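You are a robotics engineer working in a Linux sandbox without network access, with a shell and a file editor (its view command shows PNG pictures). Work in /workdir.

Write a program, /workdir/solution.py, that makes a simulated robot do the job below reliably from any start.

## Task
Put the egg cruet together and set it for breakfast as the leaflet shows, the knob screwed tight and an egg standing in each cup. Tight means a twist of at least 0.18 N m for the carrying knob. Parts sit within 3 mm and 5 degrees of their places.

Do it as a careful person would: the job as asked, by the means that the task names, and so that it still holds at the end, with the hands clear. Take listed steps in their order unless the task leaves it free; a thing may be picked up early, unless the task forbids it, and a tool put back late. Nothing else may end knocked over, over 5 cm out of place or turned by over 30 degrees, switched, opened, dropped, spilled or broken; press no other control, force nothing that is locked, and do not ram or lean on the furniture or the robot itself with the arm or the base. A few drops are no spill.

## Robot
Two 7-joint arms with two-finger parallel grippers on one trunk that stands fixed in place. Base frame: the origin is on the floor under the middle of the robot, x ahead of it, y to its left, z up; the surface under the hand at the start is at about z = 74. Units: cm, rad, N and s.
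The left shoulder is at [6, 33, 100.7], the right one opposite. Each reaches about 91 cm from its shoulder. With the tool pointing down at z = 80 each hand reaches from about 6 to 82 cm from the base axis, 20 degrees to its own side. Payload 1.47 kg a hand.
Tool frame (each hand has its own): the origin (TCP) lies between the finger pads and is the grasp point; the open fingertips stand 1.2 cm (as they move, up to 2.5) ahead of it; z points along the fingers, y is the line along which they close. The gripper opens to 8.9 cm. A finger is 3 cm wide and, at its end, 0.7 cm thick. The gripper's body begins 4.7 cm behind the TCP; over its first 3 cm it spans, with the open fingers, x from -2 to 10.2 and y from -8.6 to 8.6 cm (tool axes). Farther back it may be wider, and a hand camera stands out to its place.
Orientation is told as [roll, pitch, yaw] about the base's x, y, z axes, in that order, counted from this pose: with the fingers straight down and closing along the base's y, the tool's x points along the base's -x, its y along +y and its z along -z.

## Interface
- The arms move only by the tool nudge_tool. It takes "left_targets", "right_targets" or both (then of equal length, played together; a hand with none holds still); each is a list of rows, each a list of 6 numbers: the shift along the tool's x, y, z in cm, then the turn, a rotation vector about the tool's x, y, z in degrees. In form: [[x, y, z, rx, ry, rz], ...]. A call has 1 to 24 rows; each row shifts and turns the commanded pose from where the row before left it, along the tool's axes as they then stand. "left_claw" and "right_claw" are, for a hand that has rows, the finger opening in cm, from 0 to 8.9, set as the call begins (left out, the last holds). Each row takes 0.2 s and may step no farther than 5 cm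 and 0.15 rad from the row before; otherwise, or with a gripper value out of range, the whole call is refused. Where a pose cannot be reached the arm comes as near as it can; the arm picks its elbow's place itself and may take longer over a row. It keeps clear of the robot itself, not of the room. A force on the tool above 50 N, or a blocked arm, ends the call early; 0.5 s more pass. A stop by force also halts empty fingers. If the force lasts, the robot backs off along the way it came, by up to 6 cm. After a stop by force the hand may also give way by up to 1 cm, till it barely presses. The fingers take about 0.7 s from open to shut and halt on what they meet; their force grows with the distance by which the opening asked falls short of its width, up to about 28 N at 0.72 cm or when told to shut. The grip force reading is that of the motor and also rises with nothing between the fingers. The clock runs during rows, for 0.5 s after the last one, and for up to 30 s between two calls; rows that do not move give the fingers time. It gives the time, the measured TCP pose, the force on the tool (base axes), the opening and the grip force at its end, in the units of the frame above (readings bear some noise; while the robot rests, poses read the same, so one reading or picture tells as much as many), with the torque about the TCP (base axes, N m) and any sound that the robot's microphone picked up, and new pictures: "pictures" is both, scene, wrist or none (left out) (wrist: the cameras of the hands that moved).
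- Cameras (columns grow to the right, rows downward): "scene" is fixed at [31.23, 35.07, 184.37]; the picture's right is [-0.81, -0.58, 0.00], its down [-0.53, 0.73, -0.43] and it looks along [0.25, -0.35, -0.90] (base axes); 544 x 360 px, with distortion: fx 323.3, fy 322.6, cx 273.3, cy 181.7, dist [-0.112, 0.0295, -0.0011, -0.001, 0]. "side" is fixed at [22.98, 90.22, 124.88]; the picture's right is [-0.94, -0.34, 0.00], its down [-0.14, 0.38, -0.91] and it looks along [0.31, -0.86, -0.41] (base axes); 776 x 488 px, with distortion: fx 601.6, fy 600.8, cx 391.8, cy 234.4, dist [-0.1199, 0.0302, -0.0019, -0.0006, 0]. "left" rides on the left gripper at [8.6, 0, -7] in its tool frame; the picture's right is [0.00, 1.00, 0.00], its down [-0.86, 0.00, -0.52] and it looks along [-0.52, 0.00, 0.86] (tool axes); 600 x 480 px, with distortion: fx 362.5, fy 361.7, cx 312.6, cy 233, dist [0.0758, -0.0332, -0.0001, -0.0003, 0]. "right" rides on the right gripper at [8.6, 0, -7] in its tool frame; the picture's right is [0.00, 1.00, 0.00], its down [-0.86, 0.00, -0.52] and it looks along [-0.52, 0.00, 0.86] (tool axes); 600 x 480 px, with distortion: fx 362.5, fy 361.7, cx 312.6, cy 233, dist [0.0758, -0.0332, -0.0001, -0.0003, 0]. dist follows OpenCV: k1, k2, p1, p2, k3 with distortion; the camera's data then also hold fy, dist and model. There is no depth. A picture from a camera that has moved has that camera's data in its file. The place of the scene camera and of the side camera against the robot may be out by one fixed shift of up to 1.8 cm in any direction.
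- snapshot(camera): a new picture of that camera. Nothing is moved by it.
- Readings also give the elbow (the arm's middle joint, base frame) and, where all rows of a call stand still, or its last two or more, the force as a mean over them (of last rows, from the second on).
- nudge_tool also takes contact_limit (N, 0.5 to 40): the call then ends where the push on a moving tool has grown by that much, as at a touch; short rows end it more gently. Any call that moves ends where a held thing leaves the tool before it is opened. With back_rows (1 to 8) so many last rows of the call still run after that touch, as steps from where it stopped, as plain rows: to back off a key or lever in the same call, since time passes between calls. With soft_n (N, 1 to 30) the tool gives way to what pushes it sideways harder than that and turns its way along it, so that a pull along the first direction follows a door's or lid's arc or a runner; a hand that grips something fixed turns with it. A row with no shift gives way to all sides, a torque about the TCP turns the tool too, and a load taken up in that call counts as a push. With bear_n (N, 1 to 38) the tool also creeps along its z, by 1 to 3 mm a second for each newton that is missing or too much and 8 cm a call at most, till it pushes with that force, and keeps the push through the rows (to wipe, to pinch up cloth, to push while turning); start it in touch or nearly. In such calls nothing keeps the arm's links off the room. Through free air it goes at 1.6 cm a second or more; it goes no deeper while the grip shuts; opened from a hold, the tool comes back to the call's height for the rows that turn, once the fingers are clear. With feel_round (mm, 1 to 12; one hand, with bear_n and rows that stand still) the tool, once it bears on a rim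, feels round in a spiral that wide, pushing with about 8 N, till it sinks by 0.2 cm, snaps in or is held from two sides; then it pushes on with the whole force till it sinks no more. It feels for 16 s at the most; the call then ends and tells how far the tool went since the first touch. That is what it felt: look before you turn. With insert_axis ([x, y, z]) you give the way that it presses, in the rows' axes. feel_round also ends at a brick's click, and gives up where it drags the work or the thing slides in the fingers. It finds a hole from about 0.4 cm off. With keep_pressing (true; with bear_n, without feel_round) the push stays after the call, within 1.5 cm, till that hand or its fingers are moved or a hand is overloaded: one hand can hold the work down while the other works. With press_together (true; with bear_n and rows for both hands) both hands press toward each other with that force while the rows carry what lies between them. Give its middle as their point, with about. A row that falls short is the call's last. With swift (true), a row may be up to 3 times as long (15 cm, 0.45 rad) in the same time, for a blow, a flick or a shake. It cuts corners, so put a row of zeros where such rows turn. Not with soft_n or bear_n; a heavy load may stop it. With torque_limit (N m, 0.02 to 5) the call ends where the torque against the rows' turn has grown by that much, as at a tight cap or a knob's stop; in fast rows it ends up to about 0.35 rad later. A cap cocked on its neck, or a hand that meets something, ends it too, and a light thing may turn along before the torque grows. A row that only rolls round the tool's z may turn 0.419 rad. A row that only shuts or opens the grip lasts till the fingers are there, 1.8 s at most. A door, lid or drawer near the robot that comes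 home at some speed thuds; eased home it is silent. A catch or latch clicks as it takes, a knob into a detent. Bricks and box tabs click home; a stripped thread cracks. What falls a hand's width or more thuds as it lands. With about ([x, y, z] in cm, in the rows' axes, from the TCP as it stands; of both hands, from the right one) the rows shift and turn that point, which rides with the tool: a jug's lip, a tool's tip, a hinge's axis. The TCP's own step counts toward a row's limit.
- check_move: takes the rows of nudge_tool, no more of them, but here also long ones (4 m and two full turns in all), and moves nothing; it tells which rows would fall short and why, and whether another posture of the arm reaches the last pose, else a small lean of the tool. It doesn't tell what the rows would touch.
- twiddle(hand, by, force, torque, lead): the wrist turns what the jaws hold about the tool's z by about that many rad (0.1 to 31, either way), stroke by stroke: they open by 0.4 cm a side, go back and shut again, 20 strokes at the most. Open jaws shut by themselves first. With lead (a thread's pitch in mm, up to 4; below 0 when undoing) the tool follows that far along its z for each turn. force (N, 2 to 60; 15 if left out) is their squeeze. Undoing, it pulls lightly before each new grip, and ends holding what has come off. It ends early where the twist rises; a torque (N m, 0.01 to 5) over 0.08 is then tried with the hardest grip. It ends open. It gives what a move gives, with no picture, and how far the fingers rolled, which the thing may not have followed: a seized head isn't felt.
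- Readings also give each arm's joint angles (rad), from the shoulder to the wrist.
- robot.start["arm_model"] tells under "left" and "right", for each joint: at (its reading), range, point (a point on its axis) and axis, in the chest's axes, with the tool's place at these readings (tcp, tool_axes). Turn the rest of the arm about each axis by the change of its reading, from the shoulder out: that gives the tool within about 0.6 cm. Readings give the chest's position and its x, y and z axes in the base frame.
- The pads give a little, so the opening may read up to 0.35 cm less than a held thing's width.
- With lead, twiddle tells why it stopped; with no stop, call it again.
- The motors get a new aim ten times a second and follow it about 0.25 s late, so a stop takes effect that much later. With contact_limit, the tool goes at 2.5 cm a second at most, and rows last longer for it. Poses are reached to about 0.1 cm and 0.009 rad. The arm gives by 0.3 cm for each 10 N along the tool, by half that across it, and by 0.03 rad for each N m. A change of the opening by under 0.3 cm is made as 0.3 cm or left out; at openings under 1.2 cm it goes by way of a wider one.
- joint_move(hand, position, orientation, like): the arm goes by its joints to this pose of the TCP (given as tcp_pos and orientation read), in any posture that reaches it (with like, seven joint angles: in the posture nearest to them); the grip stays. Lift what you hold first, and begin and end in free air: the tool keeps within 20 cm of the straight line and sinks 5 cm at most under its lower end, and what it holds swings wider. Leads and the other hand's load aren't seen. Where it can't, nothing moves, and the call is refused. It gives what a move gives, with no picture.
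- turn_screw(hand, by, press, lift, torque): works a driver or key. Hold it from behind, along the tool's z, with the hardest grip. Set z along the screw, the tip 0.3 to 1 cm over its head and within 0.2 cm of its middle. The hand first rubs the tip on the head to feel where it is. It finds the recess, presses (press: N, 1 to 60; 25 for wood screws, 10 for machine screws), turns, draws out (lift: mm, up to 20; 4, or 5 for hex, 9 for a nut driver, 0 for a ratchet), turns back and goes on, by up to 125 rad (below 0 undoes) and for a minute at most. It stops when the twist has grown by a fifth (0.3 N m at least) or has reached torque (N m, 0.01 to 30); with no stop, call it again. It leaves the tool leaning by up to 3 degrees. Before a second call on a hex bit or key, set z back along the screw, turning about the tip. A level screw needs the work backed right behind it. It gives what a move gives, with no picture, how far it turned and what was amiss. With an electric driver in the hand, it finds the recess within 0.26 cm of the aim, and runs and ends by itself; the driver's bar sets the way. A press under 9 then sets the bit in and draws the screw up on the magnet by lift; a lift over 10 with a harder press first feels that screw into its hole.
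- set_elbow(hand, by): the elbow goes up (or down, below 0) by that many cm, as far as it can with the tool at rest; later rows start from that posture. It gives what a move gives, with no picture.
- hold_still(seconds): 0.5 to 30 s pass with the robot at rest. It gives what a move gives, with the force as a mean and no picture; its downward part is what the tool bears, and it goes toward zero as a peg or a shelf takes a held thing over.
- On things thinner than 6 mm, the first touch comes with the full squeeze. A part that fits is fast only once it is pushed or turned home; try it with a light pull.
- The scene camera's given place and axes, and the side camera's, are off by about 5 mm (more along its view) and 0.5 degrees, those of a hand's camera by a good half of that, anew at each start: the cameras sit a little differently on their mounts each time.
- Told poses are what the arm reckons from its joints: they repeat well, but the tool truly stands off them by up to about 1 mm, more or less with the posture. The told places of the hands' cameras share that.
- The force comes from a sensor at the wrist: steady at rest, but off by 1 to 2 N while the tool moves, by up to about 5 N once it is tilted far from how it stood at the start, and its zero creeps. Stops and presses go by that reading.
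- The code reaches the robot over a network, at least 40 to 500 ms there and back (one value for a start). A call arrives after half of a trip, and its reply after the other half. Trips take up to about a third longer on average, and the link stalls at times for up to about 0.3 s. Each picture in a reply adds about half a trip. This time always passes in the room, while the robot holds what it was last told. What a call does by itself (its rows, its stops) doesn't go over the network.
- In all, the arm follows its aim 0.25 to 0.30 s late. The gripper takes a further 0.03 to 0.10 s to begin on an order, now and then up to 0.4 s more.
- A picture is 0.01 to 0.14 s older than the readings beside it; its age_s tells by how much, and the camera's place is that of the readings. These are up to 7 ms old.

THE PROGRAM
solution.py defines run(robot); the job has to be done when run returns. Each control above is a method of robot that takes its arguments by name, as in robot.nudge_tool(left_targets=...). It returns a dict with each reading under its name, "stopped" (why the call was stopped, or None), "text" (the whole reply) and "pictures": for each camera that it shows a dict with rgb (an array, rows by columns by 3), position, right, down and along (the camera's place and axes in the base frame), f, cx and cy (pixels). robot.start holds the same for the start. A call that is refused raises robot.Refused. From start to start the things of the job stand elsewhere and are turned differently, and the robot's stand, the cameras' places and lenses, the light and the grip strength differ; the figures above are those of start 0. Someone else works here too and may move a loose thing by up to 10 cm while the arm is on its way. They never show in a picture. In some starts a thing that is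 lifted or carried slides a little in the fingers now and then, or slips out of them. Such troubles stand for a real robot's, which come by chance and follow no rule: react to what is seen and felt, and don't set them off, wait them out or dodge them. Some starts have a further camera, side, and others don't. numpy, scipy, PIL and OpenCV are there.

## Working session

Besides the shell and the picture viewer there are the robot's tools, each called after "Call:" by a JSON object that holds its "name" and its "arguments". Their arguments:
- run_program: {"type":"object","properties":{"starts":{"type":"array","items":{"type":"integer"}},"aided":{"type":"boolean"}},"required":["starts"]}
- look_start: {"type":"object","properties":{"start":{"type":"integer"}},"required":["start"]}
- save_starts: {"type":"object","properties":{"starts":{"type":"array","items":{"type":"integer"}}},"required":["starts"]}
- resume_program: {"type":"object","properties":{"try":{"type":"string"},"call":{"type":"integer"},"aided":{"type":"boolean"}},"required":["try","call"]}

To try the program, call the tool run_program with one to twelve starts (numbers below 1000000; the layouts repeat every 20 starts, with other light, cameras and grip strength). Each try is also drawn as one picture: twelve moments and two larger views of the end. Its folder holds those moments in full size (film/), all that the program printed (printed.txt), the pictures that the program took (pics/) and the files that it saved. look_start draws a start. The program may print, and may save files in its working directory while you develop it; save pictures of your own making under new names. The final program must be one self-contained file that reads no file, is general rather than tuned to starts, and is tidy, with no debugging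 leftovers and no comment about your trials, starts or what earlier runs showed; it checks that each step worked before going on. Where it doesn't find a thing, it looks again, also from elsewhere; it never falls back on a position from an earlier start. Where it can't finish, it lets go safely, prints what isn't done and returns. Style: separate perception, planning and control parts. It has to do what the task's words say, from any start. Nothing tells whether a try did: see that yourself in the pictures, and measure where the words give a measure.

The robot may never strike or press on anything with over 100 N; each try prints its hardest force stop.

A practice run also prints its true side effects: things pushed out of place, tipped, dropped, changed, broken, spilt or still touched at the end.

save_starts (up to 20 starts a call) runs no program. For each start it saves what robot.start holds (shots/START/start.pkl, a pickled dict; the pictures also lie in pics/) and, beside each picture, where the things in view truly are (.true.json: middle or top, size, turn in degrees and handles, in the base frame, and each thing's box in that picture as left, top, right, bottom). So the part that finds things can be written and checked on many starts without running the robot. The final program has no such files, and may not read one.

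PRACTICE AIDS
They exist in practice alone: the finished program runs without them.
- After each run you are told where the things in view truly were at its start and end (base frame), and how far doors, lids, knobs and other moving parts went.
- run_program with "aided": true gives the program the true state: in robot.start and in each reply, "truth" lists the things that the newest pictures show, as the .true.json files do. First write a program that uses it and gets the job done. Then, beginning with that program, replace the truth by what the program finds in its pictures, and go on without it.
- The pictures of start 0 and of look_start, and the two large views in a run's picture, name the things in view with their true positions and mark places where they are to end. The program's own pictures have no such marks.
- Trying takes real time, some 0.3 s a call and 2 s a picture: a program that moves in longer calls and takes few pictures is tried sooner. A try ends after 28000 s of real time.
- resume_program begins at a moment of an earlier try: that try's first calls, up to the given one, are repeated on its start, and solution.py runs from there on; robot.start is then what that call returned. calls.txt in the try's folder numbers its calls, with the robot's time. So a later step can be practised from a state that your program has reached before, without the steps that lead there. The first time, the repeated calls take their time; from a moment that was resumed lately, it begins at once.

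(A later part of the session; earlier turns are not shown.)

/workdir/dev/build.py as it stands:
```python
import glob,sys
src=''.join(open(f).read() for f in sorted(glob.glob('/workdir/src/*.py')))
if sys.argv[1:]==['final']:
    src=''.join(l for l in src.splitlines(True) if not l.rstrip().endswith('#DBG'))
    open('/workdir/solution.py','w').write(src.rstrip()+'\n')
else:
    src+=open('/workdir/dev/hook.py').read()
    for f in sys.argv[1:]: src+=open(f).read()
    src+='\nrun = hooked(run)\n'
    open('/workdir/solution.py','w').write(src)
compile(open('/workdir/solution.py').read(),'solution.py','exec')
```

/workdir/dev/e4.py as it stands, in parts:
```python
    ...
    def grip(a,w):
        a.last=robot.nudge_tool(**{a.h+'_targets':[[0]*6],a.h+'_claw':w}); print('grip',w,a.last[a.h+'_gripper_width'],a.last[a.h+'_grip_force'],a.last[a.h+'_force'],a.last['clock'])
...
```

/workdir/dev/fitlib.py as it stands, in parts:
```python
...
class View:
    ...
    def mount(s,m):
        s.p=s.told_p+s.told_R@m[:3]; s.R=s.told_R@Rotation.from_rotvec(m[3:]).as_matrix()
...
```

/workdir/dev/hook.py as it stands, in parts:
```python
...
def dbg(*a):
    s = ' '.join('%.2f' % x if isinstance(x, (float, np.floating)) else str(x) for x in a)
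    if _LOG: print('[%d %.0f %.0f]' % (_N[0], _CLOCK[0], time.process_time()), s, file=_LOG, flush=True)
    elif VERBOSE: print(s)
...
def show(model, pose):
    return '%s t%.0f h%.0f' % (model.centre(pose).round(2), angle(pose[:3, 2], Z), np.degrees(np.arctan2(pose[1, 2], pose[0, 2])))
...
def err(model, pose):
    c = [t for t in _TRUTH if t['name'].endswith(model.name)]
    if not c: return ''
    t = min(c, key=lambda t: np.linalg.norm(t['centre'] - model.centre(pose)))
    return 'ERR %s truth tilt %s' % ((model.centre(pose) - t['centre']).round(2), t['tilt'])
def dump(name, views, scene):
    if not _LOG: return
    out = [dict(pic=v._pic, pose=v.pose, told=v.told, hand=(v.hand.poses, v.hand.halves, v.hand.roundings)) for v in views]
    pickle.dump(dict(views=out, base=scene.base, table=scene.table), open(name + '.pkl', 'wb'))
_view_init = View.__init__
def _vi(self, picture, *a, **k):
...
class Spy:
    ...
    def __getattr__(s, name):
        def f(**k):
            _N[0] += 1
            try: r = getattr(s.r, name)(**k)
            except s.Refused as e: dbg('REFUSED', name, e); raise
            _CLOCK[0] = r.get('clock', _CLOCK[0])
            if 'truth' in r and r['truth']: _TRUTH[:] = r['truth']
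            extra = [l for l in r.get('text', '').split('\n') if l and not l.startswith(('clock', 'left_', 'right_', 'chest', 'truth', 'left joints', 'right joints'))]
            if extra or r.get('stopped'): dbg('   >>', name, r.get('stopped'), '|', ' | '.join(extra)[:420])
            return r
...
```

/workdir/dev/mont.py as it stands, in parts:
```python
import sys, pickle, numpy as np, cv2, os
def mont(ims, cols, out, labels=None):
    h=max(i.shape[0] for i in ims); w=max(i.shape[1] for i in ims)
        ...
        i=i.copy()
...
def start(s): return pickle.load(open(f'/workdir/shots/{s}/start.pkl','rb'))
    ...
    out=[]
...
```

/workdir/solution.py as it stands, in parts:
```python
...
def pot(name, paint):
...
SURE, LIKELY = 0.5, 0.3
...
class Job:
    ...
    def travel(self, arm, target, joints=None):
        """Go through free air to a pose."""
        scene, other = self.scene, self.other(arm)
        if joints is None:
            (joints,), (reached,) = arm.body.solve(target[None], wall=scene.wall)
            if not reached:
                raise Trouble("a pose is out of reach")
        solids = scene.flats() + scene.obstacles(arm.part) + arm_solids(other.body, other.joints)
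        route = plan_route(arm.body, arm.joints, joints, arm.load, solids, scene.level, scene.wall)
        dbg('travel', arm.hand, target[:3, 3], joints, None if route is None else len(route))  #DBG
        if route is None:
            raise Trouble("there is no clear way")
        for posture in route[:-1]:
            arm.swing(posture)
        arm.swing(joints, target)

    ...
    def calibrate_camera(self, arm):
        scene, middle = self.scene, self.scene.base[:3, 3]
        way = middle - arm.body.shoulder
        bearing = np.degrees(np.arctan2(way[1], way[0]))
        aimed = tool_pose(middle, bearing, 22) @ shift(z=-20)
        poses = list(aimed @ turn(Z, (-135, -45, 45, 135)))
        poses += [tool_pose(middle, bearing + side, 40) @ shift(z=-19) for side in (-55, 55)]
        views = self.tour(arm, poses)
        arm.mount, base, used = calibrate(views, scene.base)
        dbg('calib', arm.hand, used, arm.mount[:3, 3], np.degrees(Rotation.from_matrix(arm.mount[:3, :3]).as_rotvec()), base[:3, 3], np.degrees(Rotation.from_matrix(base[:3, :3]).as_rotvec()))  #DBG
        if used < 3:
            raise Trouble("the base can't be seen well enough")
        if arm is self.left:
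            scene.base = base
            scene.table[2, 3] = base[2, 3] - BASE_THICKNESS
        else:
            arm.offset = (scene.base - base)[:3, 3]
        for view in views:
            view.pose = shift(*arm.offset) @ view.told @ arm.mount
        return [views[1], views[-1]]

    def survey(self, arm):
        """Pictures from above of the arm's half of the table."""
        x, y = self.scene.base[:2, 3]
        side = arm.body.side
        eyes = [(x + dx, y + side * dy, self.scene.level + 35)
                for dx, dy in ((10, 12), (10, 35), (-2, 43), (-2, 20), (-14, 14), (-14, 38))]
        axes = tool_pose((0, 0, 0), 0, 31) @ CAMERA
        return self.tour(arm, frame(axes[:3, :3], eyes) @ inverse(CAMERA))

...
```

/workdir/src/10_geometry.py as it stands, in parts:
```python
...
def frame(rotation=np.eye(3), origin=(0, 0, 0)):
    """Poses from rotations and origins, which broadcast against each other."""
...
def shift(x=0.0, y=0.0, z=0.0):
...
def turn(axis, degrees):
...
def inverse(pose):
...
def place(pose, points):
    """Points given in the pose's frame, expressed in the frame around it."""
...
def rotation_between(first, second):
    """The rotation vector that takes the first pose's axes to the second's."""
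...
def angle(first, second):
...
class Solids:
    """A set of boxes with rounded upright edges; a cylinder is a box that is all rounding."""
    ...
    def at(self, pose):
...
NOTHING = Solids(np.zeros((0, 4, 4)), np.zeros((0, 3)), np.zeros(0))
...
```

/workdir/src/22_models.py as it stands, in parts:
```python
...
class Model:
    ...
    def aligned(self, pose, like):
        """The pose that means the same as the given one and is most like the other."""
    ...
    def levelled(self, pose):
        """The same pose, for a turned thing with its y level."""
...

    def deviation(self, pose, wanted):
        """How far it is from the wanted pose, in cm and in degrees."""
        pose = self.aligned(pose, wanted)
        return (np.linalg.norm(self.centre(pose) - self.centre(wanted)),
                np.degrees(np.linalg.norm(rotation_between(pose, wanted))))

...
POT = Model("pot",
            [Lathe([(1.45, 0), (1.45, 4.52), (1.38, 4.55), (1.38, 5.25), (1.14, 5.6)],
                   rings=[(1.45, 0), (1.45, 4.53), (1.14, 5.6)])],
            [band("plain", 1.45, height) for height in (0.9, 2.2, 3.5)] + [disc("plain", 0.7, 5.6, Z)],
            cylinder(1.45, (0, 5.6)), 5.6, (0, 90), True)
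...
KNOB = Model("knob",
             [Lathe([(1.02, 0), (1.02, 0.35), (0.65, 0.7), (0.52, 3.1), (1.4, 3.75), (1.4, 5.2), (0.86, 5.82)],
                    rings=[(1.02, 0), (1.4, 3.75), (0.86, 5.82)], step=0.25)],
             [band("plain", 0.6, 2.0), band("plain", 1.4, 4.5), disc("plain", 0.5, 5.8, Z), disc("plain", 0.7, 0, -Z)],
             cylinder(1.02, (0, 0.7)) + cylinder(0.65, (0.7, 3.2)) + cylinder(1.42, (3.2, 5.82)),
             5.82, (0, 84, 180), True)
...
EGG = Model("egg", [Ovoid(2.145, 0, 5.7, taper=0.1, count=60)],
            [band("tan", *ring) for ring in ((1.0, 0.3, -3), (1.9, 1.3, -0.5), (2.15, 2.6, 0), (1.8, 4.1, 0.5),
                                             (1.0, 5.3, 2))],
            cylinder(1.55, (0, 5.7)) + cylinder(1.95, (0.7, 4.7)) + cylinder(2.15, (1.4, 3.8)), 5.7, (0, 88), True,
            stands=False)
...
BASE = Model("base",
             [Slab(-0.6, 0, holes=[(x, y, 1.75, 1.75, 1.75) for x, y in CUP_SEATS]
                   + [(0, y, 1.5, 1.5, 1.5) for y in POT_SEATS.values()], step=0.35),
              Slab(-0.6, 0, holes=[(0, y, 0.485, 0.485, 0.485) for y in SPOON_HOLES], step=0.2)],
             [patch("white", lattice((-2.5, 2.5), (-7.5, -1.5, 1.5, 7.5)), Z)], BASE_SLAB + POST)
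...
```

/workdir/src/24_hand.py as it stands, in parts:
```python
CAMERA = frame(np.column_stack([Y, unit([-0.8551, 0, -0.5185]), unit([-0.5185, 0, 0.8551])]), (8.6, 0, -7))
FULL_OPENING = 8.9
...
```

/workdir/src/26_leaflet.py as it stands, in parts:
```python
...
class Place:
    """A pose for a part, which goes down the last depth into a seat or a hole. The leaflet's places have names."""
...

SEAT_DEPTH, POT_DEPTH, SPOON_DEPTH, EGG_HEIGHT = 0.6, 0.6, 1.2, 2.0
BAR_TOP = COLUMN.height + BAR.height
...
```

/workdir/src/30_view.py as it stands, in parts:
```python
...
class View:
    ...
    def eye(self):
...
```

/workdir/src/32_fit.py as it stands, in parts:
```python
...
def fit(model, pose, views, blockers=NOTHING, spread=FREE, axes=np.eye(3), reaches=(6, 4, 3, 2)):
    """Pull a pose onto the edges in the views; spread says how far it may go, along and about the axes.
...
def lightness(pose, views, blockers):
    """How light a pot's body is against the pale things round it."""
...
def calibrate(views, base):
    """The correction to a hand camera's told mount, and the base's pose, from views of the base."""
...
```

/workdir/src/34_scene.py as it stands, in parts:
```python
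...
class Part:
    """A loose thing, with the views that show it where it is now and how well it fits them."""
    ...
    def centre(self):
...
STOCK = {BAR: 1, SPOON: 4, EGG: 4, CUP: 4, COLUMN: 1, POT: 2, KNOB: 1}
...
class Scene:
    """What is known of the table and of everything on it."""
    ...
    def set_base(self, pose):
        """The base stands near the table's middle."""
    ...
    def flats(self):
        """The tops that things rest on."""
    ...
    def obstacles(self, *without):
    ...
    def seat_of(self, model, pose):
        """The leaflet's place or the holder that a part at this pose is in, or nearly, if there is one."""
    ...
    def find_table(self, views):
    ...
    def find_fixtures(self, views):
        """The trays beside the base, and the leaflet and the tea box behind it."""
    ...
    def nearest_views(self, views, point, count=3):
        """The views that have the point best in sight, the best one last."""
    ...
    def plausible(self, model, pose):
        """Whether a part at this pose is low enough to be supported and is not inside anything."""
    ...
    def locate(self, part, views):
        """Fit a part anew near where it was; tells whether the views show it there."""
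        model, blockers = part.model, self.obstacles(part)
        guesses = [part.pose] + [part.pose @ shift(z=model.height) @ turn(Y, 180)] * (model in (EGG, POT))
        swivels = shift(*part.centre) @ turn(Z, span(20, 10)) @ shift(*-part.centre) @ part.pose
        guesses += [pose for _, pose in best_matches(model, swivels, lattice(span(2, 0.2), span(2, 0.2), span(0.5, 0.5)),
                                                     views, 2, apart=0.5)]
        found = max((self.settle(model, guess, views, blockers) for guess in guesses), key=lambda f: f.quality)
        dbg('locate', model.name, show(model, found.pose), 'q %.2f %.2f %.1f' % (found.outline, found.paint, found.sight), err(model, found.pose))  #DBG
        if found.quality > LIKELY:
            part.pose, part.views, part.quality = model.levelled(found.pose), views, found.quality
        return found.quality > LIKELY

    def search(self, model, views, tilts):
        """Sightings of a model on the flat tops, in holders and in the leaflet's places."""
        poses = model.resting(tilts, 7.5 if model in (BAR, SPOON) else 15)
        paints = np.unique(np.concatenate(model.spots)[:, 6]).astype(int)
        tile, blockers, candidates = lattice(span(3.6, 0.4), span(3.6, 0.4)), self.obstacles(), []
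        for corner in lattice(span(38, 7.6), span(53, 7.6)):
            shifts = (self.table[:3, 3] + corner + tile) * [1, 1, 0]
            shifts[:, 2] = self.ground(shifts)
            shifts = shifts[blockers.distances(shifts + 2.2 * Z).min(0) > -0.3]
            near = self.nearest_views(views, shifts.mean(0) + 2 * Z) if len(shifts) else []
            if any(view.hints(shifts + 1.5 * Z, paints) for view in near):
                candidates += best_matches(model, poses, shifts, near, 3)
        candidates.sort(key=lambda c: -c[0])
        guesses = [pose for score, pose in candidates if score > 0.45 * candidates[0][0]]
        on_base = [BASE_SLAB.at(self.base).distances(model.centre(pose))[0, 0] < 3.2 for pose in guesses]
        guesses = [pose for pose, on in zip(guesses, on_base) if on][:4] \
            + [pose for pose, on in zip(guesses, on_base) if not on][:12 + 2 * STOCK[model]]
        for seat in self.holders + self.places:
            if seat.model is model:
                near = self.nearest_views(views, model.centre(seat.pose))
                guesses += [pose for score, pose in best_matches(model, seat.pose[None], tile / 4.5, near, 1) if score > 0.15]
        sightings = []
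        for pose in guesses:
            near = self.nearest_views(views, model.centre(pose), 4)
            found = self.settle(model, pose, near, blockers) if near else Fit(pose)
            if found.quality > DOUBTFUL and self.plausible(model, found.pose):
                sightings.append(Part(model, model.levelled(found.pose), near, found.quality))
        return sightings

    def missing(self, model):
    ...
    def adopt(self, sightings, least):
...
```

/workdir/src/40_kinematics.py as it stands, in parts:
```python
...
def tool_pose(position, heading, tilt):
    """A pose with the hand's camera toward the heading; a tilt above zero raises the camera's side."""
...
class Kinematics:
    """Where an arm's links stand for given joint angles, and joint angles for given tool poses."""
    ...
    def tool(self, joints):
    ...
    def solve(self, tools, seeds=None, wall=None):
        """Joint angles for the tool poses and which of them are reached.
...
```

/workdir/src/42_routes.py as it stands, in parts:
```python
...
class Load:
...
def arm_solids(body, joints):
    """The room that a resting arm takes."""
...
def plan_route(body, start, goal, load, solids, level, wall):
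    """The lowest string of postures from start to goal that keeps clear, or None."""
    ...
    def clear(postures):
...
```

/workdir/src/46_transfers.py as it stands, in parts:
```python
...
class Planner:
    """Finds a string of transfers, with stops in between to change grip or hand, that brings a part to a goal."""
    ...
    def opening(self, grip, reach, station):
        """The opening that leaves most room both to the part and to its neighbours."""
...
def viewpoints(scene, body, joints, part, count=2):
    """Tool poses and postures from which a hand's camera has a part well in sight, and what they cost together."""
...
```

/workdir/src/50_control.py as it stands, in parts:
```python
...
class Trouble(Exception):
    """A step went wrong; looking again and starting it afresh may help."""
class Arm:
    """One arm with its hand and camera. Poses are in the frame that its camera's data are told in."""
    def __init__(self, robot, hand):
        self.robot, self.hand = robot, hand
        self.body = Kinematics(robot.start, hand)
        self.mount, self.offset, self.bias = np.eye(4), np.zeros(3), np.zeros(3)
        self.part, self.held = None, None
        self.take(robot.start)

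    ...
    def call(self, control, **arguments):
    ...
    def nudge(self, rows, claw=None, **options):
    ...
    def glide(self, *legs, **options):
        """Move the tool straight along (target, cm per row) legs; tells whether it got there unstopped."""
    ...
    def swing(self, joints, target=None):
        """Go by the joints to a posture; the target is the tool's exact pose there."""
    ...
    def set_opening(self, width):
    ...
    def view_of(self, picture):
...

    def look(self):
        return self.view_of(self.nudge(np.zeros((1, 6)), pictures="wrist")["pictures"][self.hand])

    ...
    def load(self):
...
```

```bash
cd /workdir; sed -i 's/if not on\]\[:12 + 2 \* STOCK\[model\]\]/if not on][:36]/' src/34_scene.py; cd dev; (python t14.py $(seq 20 29) > ../tmp/o1.txt 2>&1 & python t14.py $(seq 30 39) > ../tmp/o2.txt 2>&1; wait); cat ../tmp/o1.txt ../tmp/o2.txt | cut -c1-120
cat > t16.py <<'E'
exec(open('/workdir/dev/lib.py').read())
import sys,time
VERBOSE=False
def scene_of(s):
    d=pickle.load(open(f'/workdir/tmp/scene{s}.pkl','rb')); sc=Scene.__new__(Scene); sc.set_base(d['base']); sc.trays=d['trays']; sc.furniture=Solids(*d['furn'])
    sc.holders=[h.at(sc.trays[1]) for h in TRAY_HOLDERS]; M={m.name:m for m in STOCK}; sc.parts=[Part(M[n],p) for n,p in d['parts']]; return sc
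def desc(t):
    return '%s:%.1f+%.1f+%.1f(t%.0f>%.0f)%s'%('L' if t.body.side>0 else 'R',t.grip.cost,t.pick.cost,t.put.cost,angle(t.pick.tool[:3,2],-Z),angle(t.put.tool[:3,2],-Z),'' if t.target.name else '@t%.0f'%angle(t.target.pose[:3,2],Z))
if __name__=='__main__':
  for s in map(int,sys.argv[1:]):
    sc=scene_of(s); st=start(s%20); bodies=[Kinematics(st,h) for h in ('left','right')]; placed=set(); t0=time.time(); out=[]
    for goal in sc.places:
        c=[p for p in sc.parts if p.model is goal.model and p not in placed]
        if not c: out.append(goal.name+' MISSING'); continue
        res=[]
        for p in sorted(c,key=lambda p:angle(p.pose[:3,2],Z)):
            seat=sc.seat_of(p.model,p.pose)
            plan=Planner(sc,bodies,p).plan(Place(p.model,p.pose,seat.depth if seat else 0),goal)
            if plan: res.append((sum(t.cost for t in plan),p,plan)); break
        if not res: out.append(goal.name+' NOPLAN '+show(c[0].model,c[0].pose)); p=c[0]
        else:
            cost,p,plan=res[0]
            if cost>8.2: out.append(goal.name+' '+' '.join(map(desc,plan)))
        p.pose=goal.pose; placed.add(p)
    print('==',s,'%.0fs'%(time.time()-t0),' | '.join(out),flush=True)
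E
python t16.py 20 21
```

```text
== 20 17 19s []
== 21 16 28s [('knob', '[80.87 21.07 75.47] t88 h-90', '0.39'), ('knob', '[85.32  8.87 76.84] t37 h-81', '0.37'), ('knob
== 22 17 18s []
== 23 16 26s [('knob', '[57.69 33.92 75.93] t83 h67', '0.50'), ('knob', '[84.25  7.85 77.58] t34 h-112', '0.41'), ('knob
== 24 17 19s []
== 25 16 24s [('knob', '[75.96 16.71 75.38] t86 h90', '0.48'), ('knob', '[75.97 16.71 75.37] t86 h90', '0.48'), ('knob',
== 26 15 26s [('cup', '[65.89 36.43 76.96] t0 h-146', '0.48'), ('cup', '[64.77 26.66 76.96] t0 h-159', '0.44'), ('cup', 
== 27 15 35s [('cup', '[61.32 28.81 76.94] t0 h-58', '0.50'), ('knob', '[71.16 22.49 75.92] t70 h62', '0.48'), ('knob', 
== 28 16 27s [('knob', '[59.84 20.16 76.42] t91 h-131', '0.49'), ('knob', '[59.73 20.04 76.21] t83 h-130', '0.48'), ('kn
== 29 16 26s [('pot', '[ 69.88 -41.37  77.64] t0 h178', '0.45'), ('pot', '[ 58.31 -11.57  77.94] t0 h172', '0.36'), ('po
== 30 17 16s []
== 31 16 30s [('knob', '[59.19 28.24 76.7 ] t94 h-82', '0.41'), ('knob', '[ 52.69 -11.45  77.34] t149 h-134', '0.36'), (
   BAD pot [ 76.26 -13.16  76.62] t121 h-179 0.57 [ 0.16 -0.06 -0.08] 54
== 32 17 18s []
== 33 16 25s [('cup', '[60.03 14.07 76.88] t0 h-71', '0.50'), ('cup', '[60.35 14.22 76.91] t15 h-147', '0.42'), ('cup', 
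== 34 16 25s [('pot', '[ 53.85 -38.73  77.58] t0 h-70', '0.46'), ('pot', '[58.42 11.6  78.55] t0 h-117', '0.39'), ('pot'
   BAD cup [57.34 19.38 76.97] t0 h-72 0.53 [ 0.04  0.48 -0.13] 0
== 35 17 18s []
== 36 17 20s []
== 37 16 36s [('knob', '[69.03 23.4  75.87] t69 h85', '0.50'), ('knob', '[69.05 23.4  75.97] t68 h85', '0.48'), ('knob',
   BAD pot [ 81.92 -18.51  76.01] t61 h2 0.61 [ 0.22 -0.11 -0.49] 62
== 38 17 20s []
== 39 16 28s [('knob', '[77.22 21.12 76.16] t82 h61', '0.48'), ('knob', '[77.2  21.12 76.15] t83 h62', '0.47'), ('knob',
== 20 74s knob L:0.5+1.0+0.3(t52>30)@t0 L:0.0+0.0+0.0(t0>0) | egg 1 NOPLAN [ 65.99 -16.04  78.11] t0 h154 | egg 2 NOPLAN [ 74.21 -44.54  76.11] t90 h-28 | egg 3 NOPLAN [ 48.17 -34.    76.85] t1 h69 | egg 4 NOPLAN [ 51.5  -15.02  76.91] t1 h117 | spoon 2 R:0.2+0.7+3.3(t15>15)
== 21 77s knob L:0.5+2.4+2.4(t20>75)@t0 L:0.0+0.0+0.0(t0>0) | egg 1 NOPLAN [ 57.29 -16.96  78.  ] t1 h67 | egg 2 NOPLAN [ 68.98 -17.68  77.77] t1 h-58 | egg 3 NOPLAN [ 75.8  -38.09  77.7 ] t1 h160 | egg 4 NOPLAN [ 48.5  -16.08  76.76] t0 h34 | salt pot R:0.0+0.0+0.0(t0>0)@t0 L:0.0+0.0+0.2(t0>0) | spoon 2 R:0.2+0.4+3.3(t15>15)
```

```bash
cd /workdir; sed -i 's/EGG_HEIGHT = 0.6, 0.6, 1.2, 2.0/EGG_HEIGHT = 0.6, 0.6, 1.2, 2.9/' src/26_leaflet.py
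cat > src/36_held.py <<'E'
def in_hand(part, held, view, tool, spread):
    """The pose in the hand that fits the view best, from a guess that may be off by the spread (base axes)."""
    found = fit(part.model, tool @ held, [view], spread=spread[0], axes=spread[1], reaches=(14, 8, 5, 3, 2))
    found.pose = part.model.aligned(inverse(tool) @ found.pose, held)
    return found


E
cat > src/60_job.py <<'E'
# ======================================================================================
# The job
# ======================================================================================

TIGHT = 0.26
MOST_OFF, MOST_TURNED = 0.27, 4.0


class Job:
    def __init__(self, robot):
        self.arms = self.left, self.right = Arm(robot, "left"), Arm(robot, "right")
        self.scene = Scene([arm.view_of(robot.start["pictures"][arm.hand]) for arm in self.arms])
        self.busy = self.right
        self.filled = {}

    # ---- getting about ----

    def other(self, arm):
        return self.right if arm is self.left else self.left

    def travel(self, arm, target, joints=None):
        """Go through free air to a pose, with the other arm out of the way."""
        scene, other = self.scene, self.other(arm)
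        if self.busy is other:
            self.park(other)
        self.busy = arm
        if joints is None:
            (joints,), (reached,) = arm.body.solve(target[None], wall=scene.wall)
        else:
            (joints,), (reached,) = arm.body.solve(target[None], joints)
        if not reached:
            raise Trouble("a pose is out of reach")
        solids = scene.flats() + scene.obstacles(arm.part) + arm_solids(other.body, other.joints)
        route = plan_route(arm.body, arm.joints, joints, arm.load, solids, scene.level, scene.wall)
        if route is None:
            dbg('no route', arm.hand, arm.joints, joints, target[:3, 3])  #DBG
            raise Trouble("there is no clear way")
        for posture in route[:-1]:
            arm.swing(posture)
        arm.swing(joints, target)

    def park(self, arm):
        self.travel(arm, tool_pose((34, arm.body.side * 33 + 3, self.scene.level + 28), 0, 0))
        self.busy = None

    def tour(self, arm, stops):
        """Pictures from those of the stops, each a pose with its posture or None, that the arm can get to."""
        views = []
        for pose, joints in stops:
            try:
                self.travel(arm, pose, joints)
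                if arm.width < FULL_OPENING - 0.3:
                    arm.set_opening(FULL_OPENING)
                views.append(arm.look())
            except Trouble as trouble:
                dbg('tour', trouble)  #DBG
                continue
        return views

    # ---- looking ----

    def calibrate_camera(self, arm):
        scene, middle = self.scene, self.scene.base[:3, 3]
        way = middle - arm.body.shoulder
        bearing = np.degrees(np.arctan2(way[1], way[0]))
        aimed = tool_pose(middle, bearing, 22) @ shift(z=-20)
        poses = list(aimed @ turn(Z, (-135, -45, 45, 135)))
        poses += [tool_pose(middle, bearing + side, 40) @ shift(z=-19) for side in (-55, 55)]
        views = self.tour(arm, [(pose, None) for pose in poses])
        arm.mount, base, used = calibrate(views, scene.base)
        dbg('calib', arm.hand, used, arm.mount[:3, 3], np.degrees(Rotation.from_matrix(arm.mount[:3, :3]).as_rotvec()), base[:3, 3], np.degrees(Rotation.from_matrix(base[:3, :3]).as_rotvec()))  #DBG
        if used < 3:
            raise Trouble("the base can't be seen well enough")
        if arm is self.left:
            scene.set_base(base)
        else:
            arm.offset = (scene.base - base)[:3, 3]
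        for view in views:
            view.pose = shift(*arm.offset) @ view.told @ arm.mount
        return [views[1], views[-1]]

    def survey(self, arm):
        """Pictures from above of the arm's half of the table."""
        x, y = self.scene.base[:2, 3]
        side = arm.body.side
        eyes = [(x + dx, y + side * dy, self.scene.level + 35)
                for dx, dy in ((10, 12), (10, 35), (-2, 43), (-2, 20), (-14, 14), (-14, 38))]
        axes = tool_pose((0, 0, 0), 0, 31) @ CAMERA
        return self.tour(arm, [(pose, None) for pose in frame(axes[:3, :3], eyes) @ inverse(CAMERA)])

    def look_round(self):
        views = []
        for arm in self.arms:
            views += self.calibrate_camera(arm) + self.survey(arm)
        self.scene.find_table(views)
        self.scene.find_fixtures(views)
        self.find_parts(views)

    def find_parts(self, views):
        """Find the missing parts in the views, and go close to what is doubtful."""
        scene, examined, sightings = self.scene, [], []
        for part in scene.find_parts(views):
            seen_before = [other for other in examined if other.model is part.model]
            if scene.missing(part.model) and scene.plausible(part.model, part.pose) and len(seen_before) < 5 \
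                    and all(np.linalg.norm(part.centre - other.centre) > 2 for other in seen_before):
                examined.append(part)
                if self.inspect(part):
                    sightings.append(part)
                    scene.adopt(sightings, SURE)
        scene.adopt(sightings, LIKELY)

    def look_again(self):
        """Go over the whole table anew."""
        dbg('LOOK AGAIN')  #DBG
        views = [view for arm in sorted(self.arms, key=lambda arm: arm is not self.busy) for view in self.survey(arm)]
        scene = self.scene
        for part in list(scene.parts):
            near = scene.nearest_views(views, part.centre, 4)
            if not (near and scene.locate(part, near)) and not self.inspect(part):
                self.forget(part)
        self.find_parts(views)

    def forget(self, part):
        dbg('FORGET', part.model.name, show(part.model, part.pose))  #DBG
        self.scene.parts.remove(part)
        self.filled = {goal: holder for goal, holder in self.filled.items() if holder is not part}

    def inspect(self, part):
        """Look at a part from close by and from two sides; tells whether it is still about where it was."""
        options = {arm: viewpoints(self.scene, arm.body, arm.joints, part) for arm in self.arms}
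        for arm in sorted(self.arms, key=lambda arm: options[arm][1] - 2.5 * (arm is self.busy)):
            views = self.tour(arm, options[arm][0])
            if len(views) > 1:
                dump('inspect', views, self.scene, part)  #DBG
                return self.scene.locate(part, views)
        return False

    # ---- moving a part ----

    def pick(self, arm, part, transfer, opening):
        """Take hold of a part and lift it clear."""
        scene, model, planned = self.scene, part.model, transfer.pick.tool
        self.travel(arm, planned @ shift(z=-BACK_OFF), transfer.pick.joints)
        view = arm.look(opening)
        found = fit(model, part.pose, [view], scene.obstacles(part), (0.3, 0.3, 0.02, 0.02, 0.02, 0.03), reaches=(10, 6, 4, 2))
        dbg('ready', (found.pose - part.pose)[:3, 3], 'q %.2f %.2f %.1f' % (found.outline, found.paint, found.sight), 'opening', opening)  #DBG
        dump('ready', [view], scene, part, found.pose)  #DBG
        if found.quality < 0.5 * part.quality:
            raise Trouble(f"the {model.name} is no longer where it was")
        tool = shift(*(model.centre(found.pose) - part.centre)) @ planned
        part.pose = found.pose
        if not arm.glide((tool @ shift(z=-1.5), 1.0), (tool, 0.3), contact_limit=6):
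            arm.glide((tool @ shift(z=-BACK_OFF), 1.0))
            raise Trouble(f"the fingers met something on the way to the {model.name}")
        dbg('at grip', (arm.pose - tool)[:3, 3])  #DBG
        arm.set_opening(0)
        if abs(arm.width - transfer.grip.width) > 0.55:
            dbg('width', arm.width)  #DBG
            arm.set_opening(opening)
            arm.glide((tool @ shift(z=-BACK_OFF), 1.0))
            raise Trouble(f"the fingers didn't close on the {model.name} as they should")
        view = arm.look()
        nominal = inverse(transfer.grip.tool)
        guess = model.aligned(inverse(arm.pose) @ part.pose, nominal)
        guess[1, 3] -= model.centre(guess)[1]
        found = fit(model, arm.pose @ guess, [view], scene.obstacles(part), (0.3, 0.3, 0.02, 0.03, 0.03, 0.03), reaches=(14, 8, 5, 3, 2))
        arm.part, arm.held, arm.sureness = part, model.aligned(inverse(arm.pose) @ found.pose, nominal), found.quality
        dbg('held', arm.width, (arm.held - nominal)[:3, 3], np.degrees(rotation_between(nominal, arm.held)), 'q %.2f %.2f %.1f' % (found.outline, found.paint, found.sight), err(model, found.pose))  #DBG
        dump('held', [view], scene, part, found.pose)  #DBG
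        if not arm.glide((shift(z=1) @ arm.pose, 0.5), (shift(z=transfer.source.rise) @ arm.pose, 1.5)):
            raise Trouble(f"the {model.name} couldn't be lifted")

    def aim(self, arm, wanted):
        """The tool's pose that brings the held part to the wanted pose, by a fresh look at both."""
        scene, part = self.scene, arm.part
        view = arm.look()
        base = fit(BASE, scene.base, [view], scene.obstacles(part), (0.15, 0.15, 0.01, 1e-3, 1e-3, 3e-3), reaches=(5, 3, 2))
        view.load = NOTHING
        found = fit(part.model, arm.pose @ arm.held, [view], NOTHING, (0.1, 0.1, 0.1, 0.03, 0.03, 0.03), reaches=(14, 8, 5, 3, 2))
        held = part.model.aligned(inverse(arm.pose) @ found.pose, arm.held)
        dbg('aim', 'held moved', (held - arm.held)[:3, 3], np.degrees(rotation_between(arm.held, held)), 'q %.2f %.2f %.1f' % (found.outline, found.paint, found.sight), 'base', (base.pose - scene.base)[:3, 3], 'q %.2f %.2f' % (base.outline, base.sight), err(part.model, found.pose))  #DBG
        dump('aim', [view], scene, part, found.pose, base.pose)  #DBG
        arm.held = held
        drift = base.pose @ inverse(scene.base) if base.outline > LIKELY and base.sight > 0.1 else np.eye(4)
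        return drift @ wanted @ inverse(arm.held)

    def lower(self, arm, tool, depth):
        """Go down gently until the held part touches; gives how far above the pose the tool stopped."""
        legs = [(0.5 + depth, 0.6), (depth - 0.3, 0.1), (0.4, 0.3), (-0.5, 0.1)]
        arm.glide(*[(shift(z=height) @ tool, pace) for height, pace in (legs if depth > 0.8 else legs[::3])], contact_limit=4)
        dbg('lowered', (arm.pose - tool)[:3, 3], arm.force, arm.width)  #DBG
        return (arm.pose - tool)[2, 3]

    def put(self, arm, transfer, opening):
        """Carry the held part to the transfer's target, set it down there and let go."""
        part, target = arm.part, transfer.target
        wanted = transfer.put.tool @ inverse(transfer.grip.tool)
        self.travel(arm, shift(z=target.rise) @ wanted @ inverse(arm.held), transfer.put.joints)
        tool = self.aim(arm, wanted)
        arm.glide((shift(z=target.depth + 1.2) @ tool, 1.0))
        short = self.lower(arm, tool, target.depth)
        if short > 0.4 and target.depth and part.model is not EGG:
            arm.nudge(np.zeros((2, 6)), bear_n=8, feel_round=3, insert_axis=(-Z @ arm.pose[:3, :3]).tolist())
            dbg('felt', (arm.pose - tool)[:3, 3], arm.force)  #DBG
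        if part.model is KNOB and target.name:
            for _ in range(3):  #DBG
                arm.call("twiddle", hand=arm.hand, by=25, force=20, torque=TIGHT, lead=1.0)  #DBG
                dbg('twiddled', (arm.pose - tool)[:3, 3], arm.force, arm.torque, arm.width)  #DBG
                break  #DBG
        part.pose = part.model.levelled(wanted)
        self.release(arm, opening)

    def release(self, arm, opening):
        arm.set_opening(opening)
        arm.part = None
        arm.glide((arm.pose @ shift(z=-1.5), 0.5), (arm.pose @ shift(z=-BACK_OFF), 1.5))

    def advance(self, part, goal):
        """Make the next transfer on a part's way to its place."""
        scene = self.scene
        seat = scene.seat_of(part.model, part.pose)
        planner = Planner(scene, [arm.body for arm in self.arms], part)
        plan = planner.plan(Place(part.model, part.pose, seat.depth if seat else 0.0), goal)
        dbg('plan', goal.name, [desc(t) for t in plan])  #DBG
        if not plan:
            raise Trouble(f"there is no way to bring the {part.model.name} to its place")
        transfer = plan[0]
        arm = self.left if transfer.body is self.left.body else self.right
        self.pick(arm, part, transfer, planner.opening(transfer.grip, transfer.pick, transfer.source))
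        self.put(arm, transfer, min(planner.opening(transfer.grip, transfer.put, transfer.target), transfer.grip.width + 1.2))

    def candidates(self, goal):
        """The parts that could fill a place, the handiest first."""
        parts = [part for part in self.scene.parts if part.model is goal.model and part not in self.filled.values()]
        if goal.model is POT:
            parts.sort(key=lambda pot: -lightness(pot.pose, pot.views, self.scene.obstacles(pot)))
            return parts[:1]
        return sorted(parts, key=lambda part: np.linalg.norm(part.centre - goal.pose[:3, 3]))

    def fill(self, goal):
        part = self.candidates(goal)[0]
        for _ in range(4):
            if not self.inspect(part):
                raise Trouble(f"the {part.model.name} is not where it was")
            off, turned = part.model.deviation(part.pose, goal.pose)
            dbg('deviation', goal.name, off, turned, (part.centre - part.model.centre(goal.pose)))  #DBG
            if off < 1.2 and turned < 15:
                self.filled[goal] = part
                return
            self.advance(part, goal)


E
python - <<'E'
p='/workdir/src/50_control.py'; s=open(p).read()
s=s.replace('''    def look(self):
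        return self.view_of(self.nudge(np.zeros((1, 6)), pictures="wrist")["pictures"][self.hand])''','''    def look(self, opening=None):
        return self.view_of(self.nudge(np.zeros((1, 6)), opening, pictures="wrist")["pictures"][self.hand])''')
s=s.replace("self.part, self.held = None, None","self.part, self.held, self.sureness = None, None, 0.0")
open(p,'w').write(s)
p='/workdir/dev/hook.py'; s=open(p).read()
a=s.index('def dump('); b=s.index('_view_init =')
s=s[:a]+'''_D = [0]
def dump(name, views, scene, part=None, pose=None, base=None):
    if not _LOG: return
    sol = lambda s: (s.poses, s.halves, s.roundings)
    out = [dict(pic=v._pic, pose=v.pose, told=v.told, hand=sol(v.hand)) for v in views]
    pickle.dump(dict(views=out, base=scene.base, table=scene.table, trays=scene.trays, furn=sol(scene.furniture), parts=[(p.model.name, p.pose) for p in scene.parts if p is not part],
                     part=part and (part.model.name, part.pose), pose=pose, basefit=base, truth=list(_TRUTH)), open('d%03d_%s.pkl' % (_N[0], name), 'wb'))
def desc(t):
    return '%s:%.1f+%.1f+%.1f(t%.0f>%.0f)%s'%('L' if t.body.side>0 else 'R',t.grip.cost,t.pick.cost,t.put.cost,angle(t.pick.tool[:3,2],-Z),angle(t.put.tool[:3,2],-Z),'' if t.target.name else '@t%.0f'%angle(t.target.pose[:3,2],Z))
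'''+s[b:]
s=s.replace("if 'truth' in r and r['truth']: _TRUTH[:] = r['truth']","if r.get('truth') is not None and r.get('pictures'): _TRUTH[:] = r['truth']")
s=s.replace("if extra or r.get('stopped'): dbg(","if r.get('stopped') or name == 'twiddle' or k.get('feel_round'): dbg(")
open(p,'w').write(s)
E
cat > dev/x2.py <<'E'
def run(robot):
    job = Job(robot); job.look_round()
    for goal in job.scene.places:
        try: job.fill(goal)
        except Trouble as t:
            dbg('TROUBLE', t); print(goal.name, t); break
E
cd dev; python build.py x2.py; grep -n "extra" hook.py
```

```text
40:            extra = [l for l in r.get('text', '').split('\n') if l and not l.startswith(('clock', 'left_', 'right_', 'chest', 'truth', 'left joints', 'right joints'))]
41:            if r.get('stopped') or name == 'twiddle' or k.get('feel_round'): dbg('   >>', name, r.get('stopped'), '|', ' | '.join(extra)[:420])
```

Call:
{"name": "run_program", "arguments": {"starts": [0], "aided": true}}

```text
start 0: the program ran to its end; ended at 409 s after 192 calls; force stops 0; side effects: cruet cup3 is still touched; picture: runs/009_start0/film.png
truly, at the start (base frame, cm): wooden column middle [42.5, 23.5, 76.4], turned 20.0 degrees; spoon bar middle [76.3, 34.1, 75.4], turned -91.0 degrees; egg cup middle [60.5, 43.8, 77.1], turned 67.0 degrees; boiled egg middle [51.4, -15.0, 76.8], turned 69.0 degrees; egg cup middle [66.2, 29.8, 77.1], turned 142.0 degrees; boiled egg middle [48.1, -34.1, 76.8], turned 81.0 degrees; egg cup middle [67.4, 39.3, 77.1], turned -91.0 degrees; boiled egg middle [65.9, -16.0, 77.9], turned -90.0 degrees; egg cup middle [56.7, 19.5, 77.1], turned 77.0 degrees; boiled egg middle [74.2, -44.5, 76.2], turned 63.0 degrees; egg spoon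 middle [74.4, -14.5, 80.7], turned -90.0 degrees; egg spoon middle [74.4, -19.0, 80.7], turned -90.0 degrees; egg spoon middle [74.4, -23.5, 80.7], turned -90.0 degrees; egg spoon middle [74.4, -28.0, 80.7], turned -90.0 degrees; salt pot middle [68.1, -34.3, 77.7], turned -20.0 degrees; pepper pot middle [62.3, -23.5, 77.7], turned 13.0 degrees
truly, at the end (base frame, cm): wooden column middle [63.3, 2.5, 78.1], turned -45.0 degrees; spoon bar middle [63.2, 2.5, 81.1], turned 90.0 degrees; egg cup middle [60.5, 43.8, 77.1], turned 67.0 degrees; boiled egg middle [51.4, -15.0, 76.8], turned 69.0 degrees; egg cup middle [66.2, 29.8, 77.1], turned 142.0 degrees; boiled egg middle [48.1, -34.1, 76.8], turned 81.0 degrees; egg cup middle [67.4, 39.3, 77.1], turned -91.0 degrees; boiled egg middle [65.9, -16.0, 77.9], turned -90.0 degrees; egg cup middle [56.7, 19.4, 82.1], turned 78.0 degrees; boiled egg middle [74.2, -44.5, 76.2], turned 63.0 degrees; egg spoon middle [74.4, -14.5, 80.7], turned -90.0 degrees; egg spoon middle [74.4, -19.0, 80.7], turned -90.0 degrees; egg spoon middle [74.4, -23.5, 80.7], turned -90.0 degrees; egg spoon middle [74.4, -28.0, 80.7], turned -90.0 degrees; salt pot middle [68.1, -34.3, 77.7], turned -20.0 degrees; pepper pot middle [62.3, -23.5, 77.7], turned 13.0 degrees
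cup 1 a pose is out of reach
```

```bash
cd /workdir; ls runs | tail -3; cat runs/009_start0/log.txt | grep -v " found " | cut -c1-260
```

```text
008_start38
008_start39
009_start0
[25 40 1] calib left 6 [ 0.26 -0.05  0.33] [-0.28  0.29  0.02] [63.44  2.31 75.71] [ 0.01 -0.04 -0.14]
[59 93 2] calib right 6 [ 0.11 -0.01 -0.01] [-0.05 -0.1  -0.09] [63.33  2.59 75.71] [-0.01 -0.04  0.07]
[73 114 3] table [65.44  2.31 74.01] [65.44  2.42 74.04] 0.67 1.00
[73 114 4] teabox [26.21 38.51] 15.94 0.59 0.93
[79 144 23] locate column [42.51 23.16 76.49] t0 h4 q 0.79 0.86 2.0 ERR [ 0.01 -0.34  0.09] truth tilt 0
[79 144 23] deviation column 29.58 0.05 [-20.92  20.85  -1.68]
[79 144 24] plan column ['R:0.0+0.0+0.2(t0>0)']
[84 153 24] ready [0.06 0.07 0.  ] q 0.64 1.00 1.0 opening 4.80
[85 157 24] at grip [-0.07 -0.05  0.07]
[87 159 24] held 2.33 [ 0.06 -0.    0.05] [-0.11  0.06  0.  ] q 0.62 1.00 0.9 ERR [ 0.03 -0.24 -0.01] truth tilt 0
[90 163 24] aim held moved [ 0.04  0.01 -0.11] [-0.16 -0.51  0.  ] q 0.67 0.98 0.9 base [ 0.03 -0.03  0.  ] q 0.96 1.00 ERR [ 0.19 -0.26  0.12] truth tilt 0
[93 172 24]    >> nudge_tool stopped in row 7 (right hand): the force on the tool changed by as much as was asked; the commanded pose now lies on the row's line, as far along as the tool got | stopped in row 7 (right hand): the force on the tool changed by as 
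[93 172 24] lowered [0.07 0.04 1.28] [ 1.7 -1.  -0.2] 2.33
[94 179 24]    >> nudge_tool stopped in row 2 (right hand): it sank and bears again, or is held from two sides; the commanded pose is now the measured one | the right tool went since the first touch: [-0.17, -0.15, -0.02] | stopped in row 2 (right hand): it sa
[94 179 24] felt [-0.08 -0.08  0.11] [-0.1 -1.6  1.7]
[102 191 25] locate column [63.28  2.35 78.16] t0 h157 q 0.72 1.00 1.8 ERR [-0.02 -0.15  0.06] truth tilt 0
[102 191 25] deviation column 0.16 0.04 [-0.15  0.04 -0.  ]
[111 209 25] locate spoon bar [76.41 33.87 75.31] t0 h-176 q 0.79 1.00 2.0 ERR [ 0.11 -0.23 -0.09] truth tilt 0
[111 209 25] deviation spoon bar 34.62 1.44 [12.98 31.57 -5.81]
[111 209 25] plan spoon bar ['L:0.0+1.1+1.5(t0>0)']
[113 213 25] ready [-0.06 -0.01  0.01] q 0.85 1.00 1.0 opening 5.00
[114 216 25] at grip [-0.04 -0.01 -0.05]
[116 218 25] held 2.56 [-0.04 -0.02 -0.02] [-0.06 -0.6   0.12] q 0.72 0.99 0.8 ERR [ 0.09 -0.24 -0.05] truth tilt 0
[121 226 26] aim held moved [ 0.03  0.03 -0.1 ] [-0.38  0.55 -0.12] q 0.77 0.62 0.8 base [-0.12 -0.08  0.  ] q 0.95 0.53 ERR [-0.03 -0.2   0.05] truth tilt 1
[123 231 26]    >> nudge_tool stopped in row 16 (left hand): the force on the tool changed by as much as was asked; the commanded pose now lies on the row's line, as far along as the tool got | stopped in row 16 (left hand): the force on the tool changed by as
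[123 231 26] lowered [0.03 0.02 0.82] [-0.2  0.1  0. ] 2.56
[124 234 26]    >> nudge_tool stopped in row 2 (left hand): it sank and bears again, or is held from two sides; the commanded pose is now the measured one | the left tool went since the first touch: [-0.1, 0.06, -0.83] | stopped in row 2 (left hand): it sank a
[124 234 26] felt [-0.08  0.09 -0.01] [ 0.7 -0.6  0.2]
[132 244 26] locate spoon bar [63.27  2.28 81.11] t0 h-166 q 0.71 1.00 2.0 ERR [ 0.07 -0.22  0.01] truth tilt 0
[132 244 26] deviation spoon bar 0.17 0.32 [-0.16 -0.03 -0.  ]
[137 252 27] locate knob [74.44 18.86 76.33] t84 h152 q 0.45 1.00 2.0 
[137 252 27] deviation knob 21.51 83.53 [11.01 16.56 -8.2 ]
[137 252 28] plan knob ['L:0.9+1.1+0.3(t54>30)@t0', 'L:0.0+0.0+0.0(t0>0)']
[141 260 29] ready [-0.02 -0.02 -0.01] q 0.52 1.00 1.0 opening 5.20
[142 263 29] at grip [-0.05 -0.01 -0.04]
[144 265 29] held 2.81 [-0.   -0.03  0.05] [ 0.69 -0.27 -0.4 ] q 0.42 1.00 0.8 
[150 274 29] aim held moved [-0.05 -0.12  0.05] [ 0.62 -0.12 -0.36] q 0.52 1.00 0.9 base [0. 0. 0.] q 0.00 0.00 
[152 278 29]    >> nudge_tool stopped in row 11 (left hand): the force on the tool changed by as much as was asked; the commanded pose now lies on the row's line, as far along as the tool got | stopped in row 11 (left hand): the force on the tool changed by as
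[152 278 29] lowered [ 0.02  0.05 -0.13] [0.9 1.2 2.5] 2.81
[159 288 29] locate knob [47.   14.24 76.74] t2 h-77 q 0.61 1.00 2.0 
[159 288 29] deviation knob 21.75 1.57 [-16.43  11.94  -7.78]
[159 288 30] plan knob ['L:0.0+0.1+0.0(t2>0)']
[162 293 30] ready [-0.01 -0.01  0.  ] q 0.58 1.00 1.0 opening 5.20
[163 297 30] at grip [-0.01 -0.07 -0.01]
[165 299 30] held 2.81 [-0.24 -0.07 -0.01] [ 0.76 -1.7  -0.  ] q 0.58 1.00 0.8 
[168 303 30] aim held moved [ 0.15  0.13 -0.02] [-1.58  1.24 -0.03] q 0.57 1.00 0.8 base [-0.09 -0.08 -0.  ] q 0.89 0.75 
[170 308 30]    >> nudge_tool stopped in row 12 (left hand): the force on the tool changed by as much as was asked; the commanded pose now lies on the row's line, as far along as the tool got | stopped in row 12 (left hand): the force on the tool changed by as
[170 308 30] lowered [ 0.01 -0.04  0.87] [ 0.5 -0.2  0.2] 2.81
[171 312 30]    >> nudge_tool stopped in row 2 (left hand): it sank and bears again, or is held from two sides; the commanded pose is now the measured one | the left tool went since the first touch: [-0.11, 0.07, -0.52] | stopped in row 2 (left hand): it sank 
[171 312 30] felt [-0.08  0.02  0.34] [0.6 0.  1.6]
[172 376 30]    >> twiddle None | fingers rolled: 18.675 | strokes: 7
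[172 376 30] twiddled [-0.11 -0.02  0.16] [0.5 0.1 0.1] [-0.01  0.07  0.  ] 4.15
[182 391 31] locate knob [63.33  2.14 84.53] t0 h15 q 0.52 0.99 2.0 
[182 391 31] deviation knob 0.19 0.05 [-0.1  -0.16  0.  ]
[186 397 31] locate cup [56.64 19.29 77.01] t0 h-172 q 0.65 0.92 2.0 ERR [-0.06 -0.21 -0.09] truth tilt 0
[186 397 31] deviation cup 1 23.59 0.04 [-11.49  20.6   -0.31]
[186 397 32] plan cup 1 ['L:0.0+0.0+2.1(t0>0)']
[188 401 32] ready [ 0.07 -0.01 -0.  ] q 0.56 0.85 1.0 opening 7.30
[189 405 32] at grip [ 0.02 -0.02  0.02]
[191 407 32] held 4.80 [ 0.03 -0.01  0.01] [ 0.64  2.99 -0.  ] q 0.55 0.72 0.9 ERR [-0.12 -0.16 -0.1 ] truth tilt 0
[192 409 32] TROUBLE a pose is out of reach
[192 409 32] end
```

View /workdir/runs/009_start0/film.png

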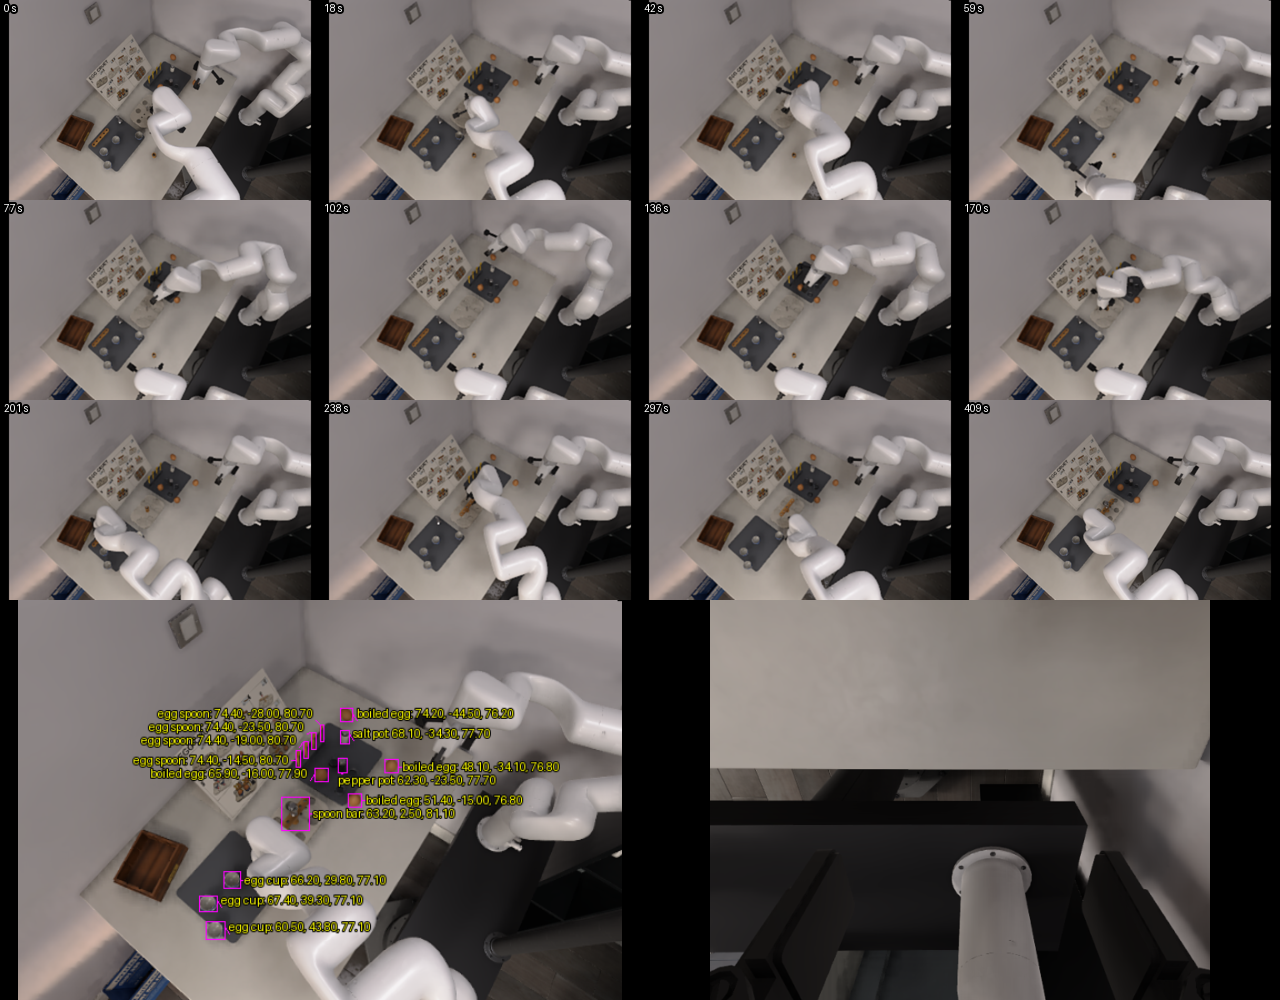

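```bash
cd /workdir; sed -n '168,176p' runs/009_start0/calls.txt | cut -c1-200; cat > solution.py <<'E'
def run(robot):
    f=open('log.txt','w')
    for k in range(4):
        r=robot.twiddle(hand='left',by=12,force=20,torque=0.26,lead=1.0)
        print({k:v for k,v in r.items() if not k.startswith(('right','chest','text','left_joint','left_elbow'))},file=f)
        print([l for l in r['text'].split('\n') if not l.startswith(('right','chest','left'))],file=f,flush=True)
E
```

```text
168 303.4 s nudge_tool
169 304.7 s nudge_tool
170 307.7 s nudge_tool
171 311.9 s nudge_tool
172 375.6 s twiddle
173 376.5 s nudge_tool
174 378.3 s nudge_tool
175 380.0 s joint_move
176 381.2 s nudge_tool
```

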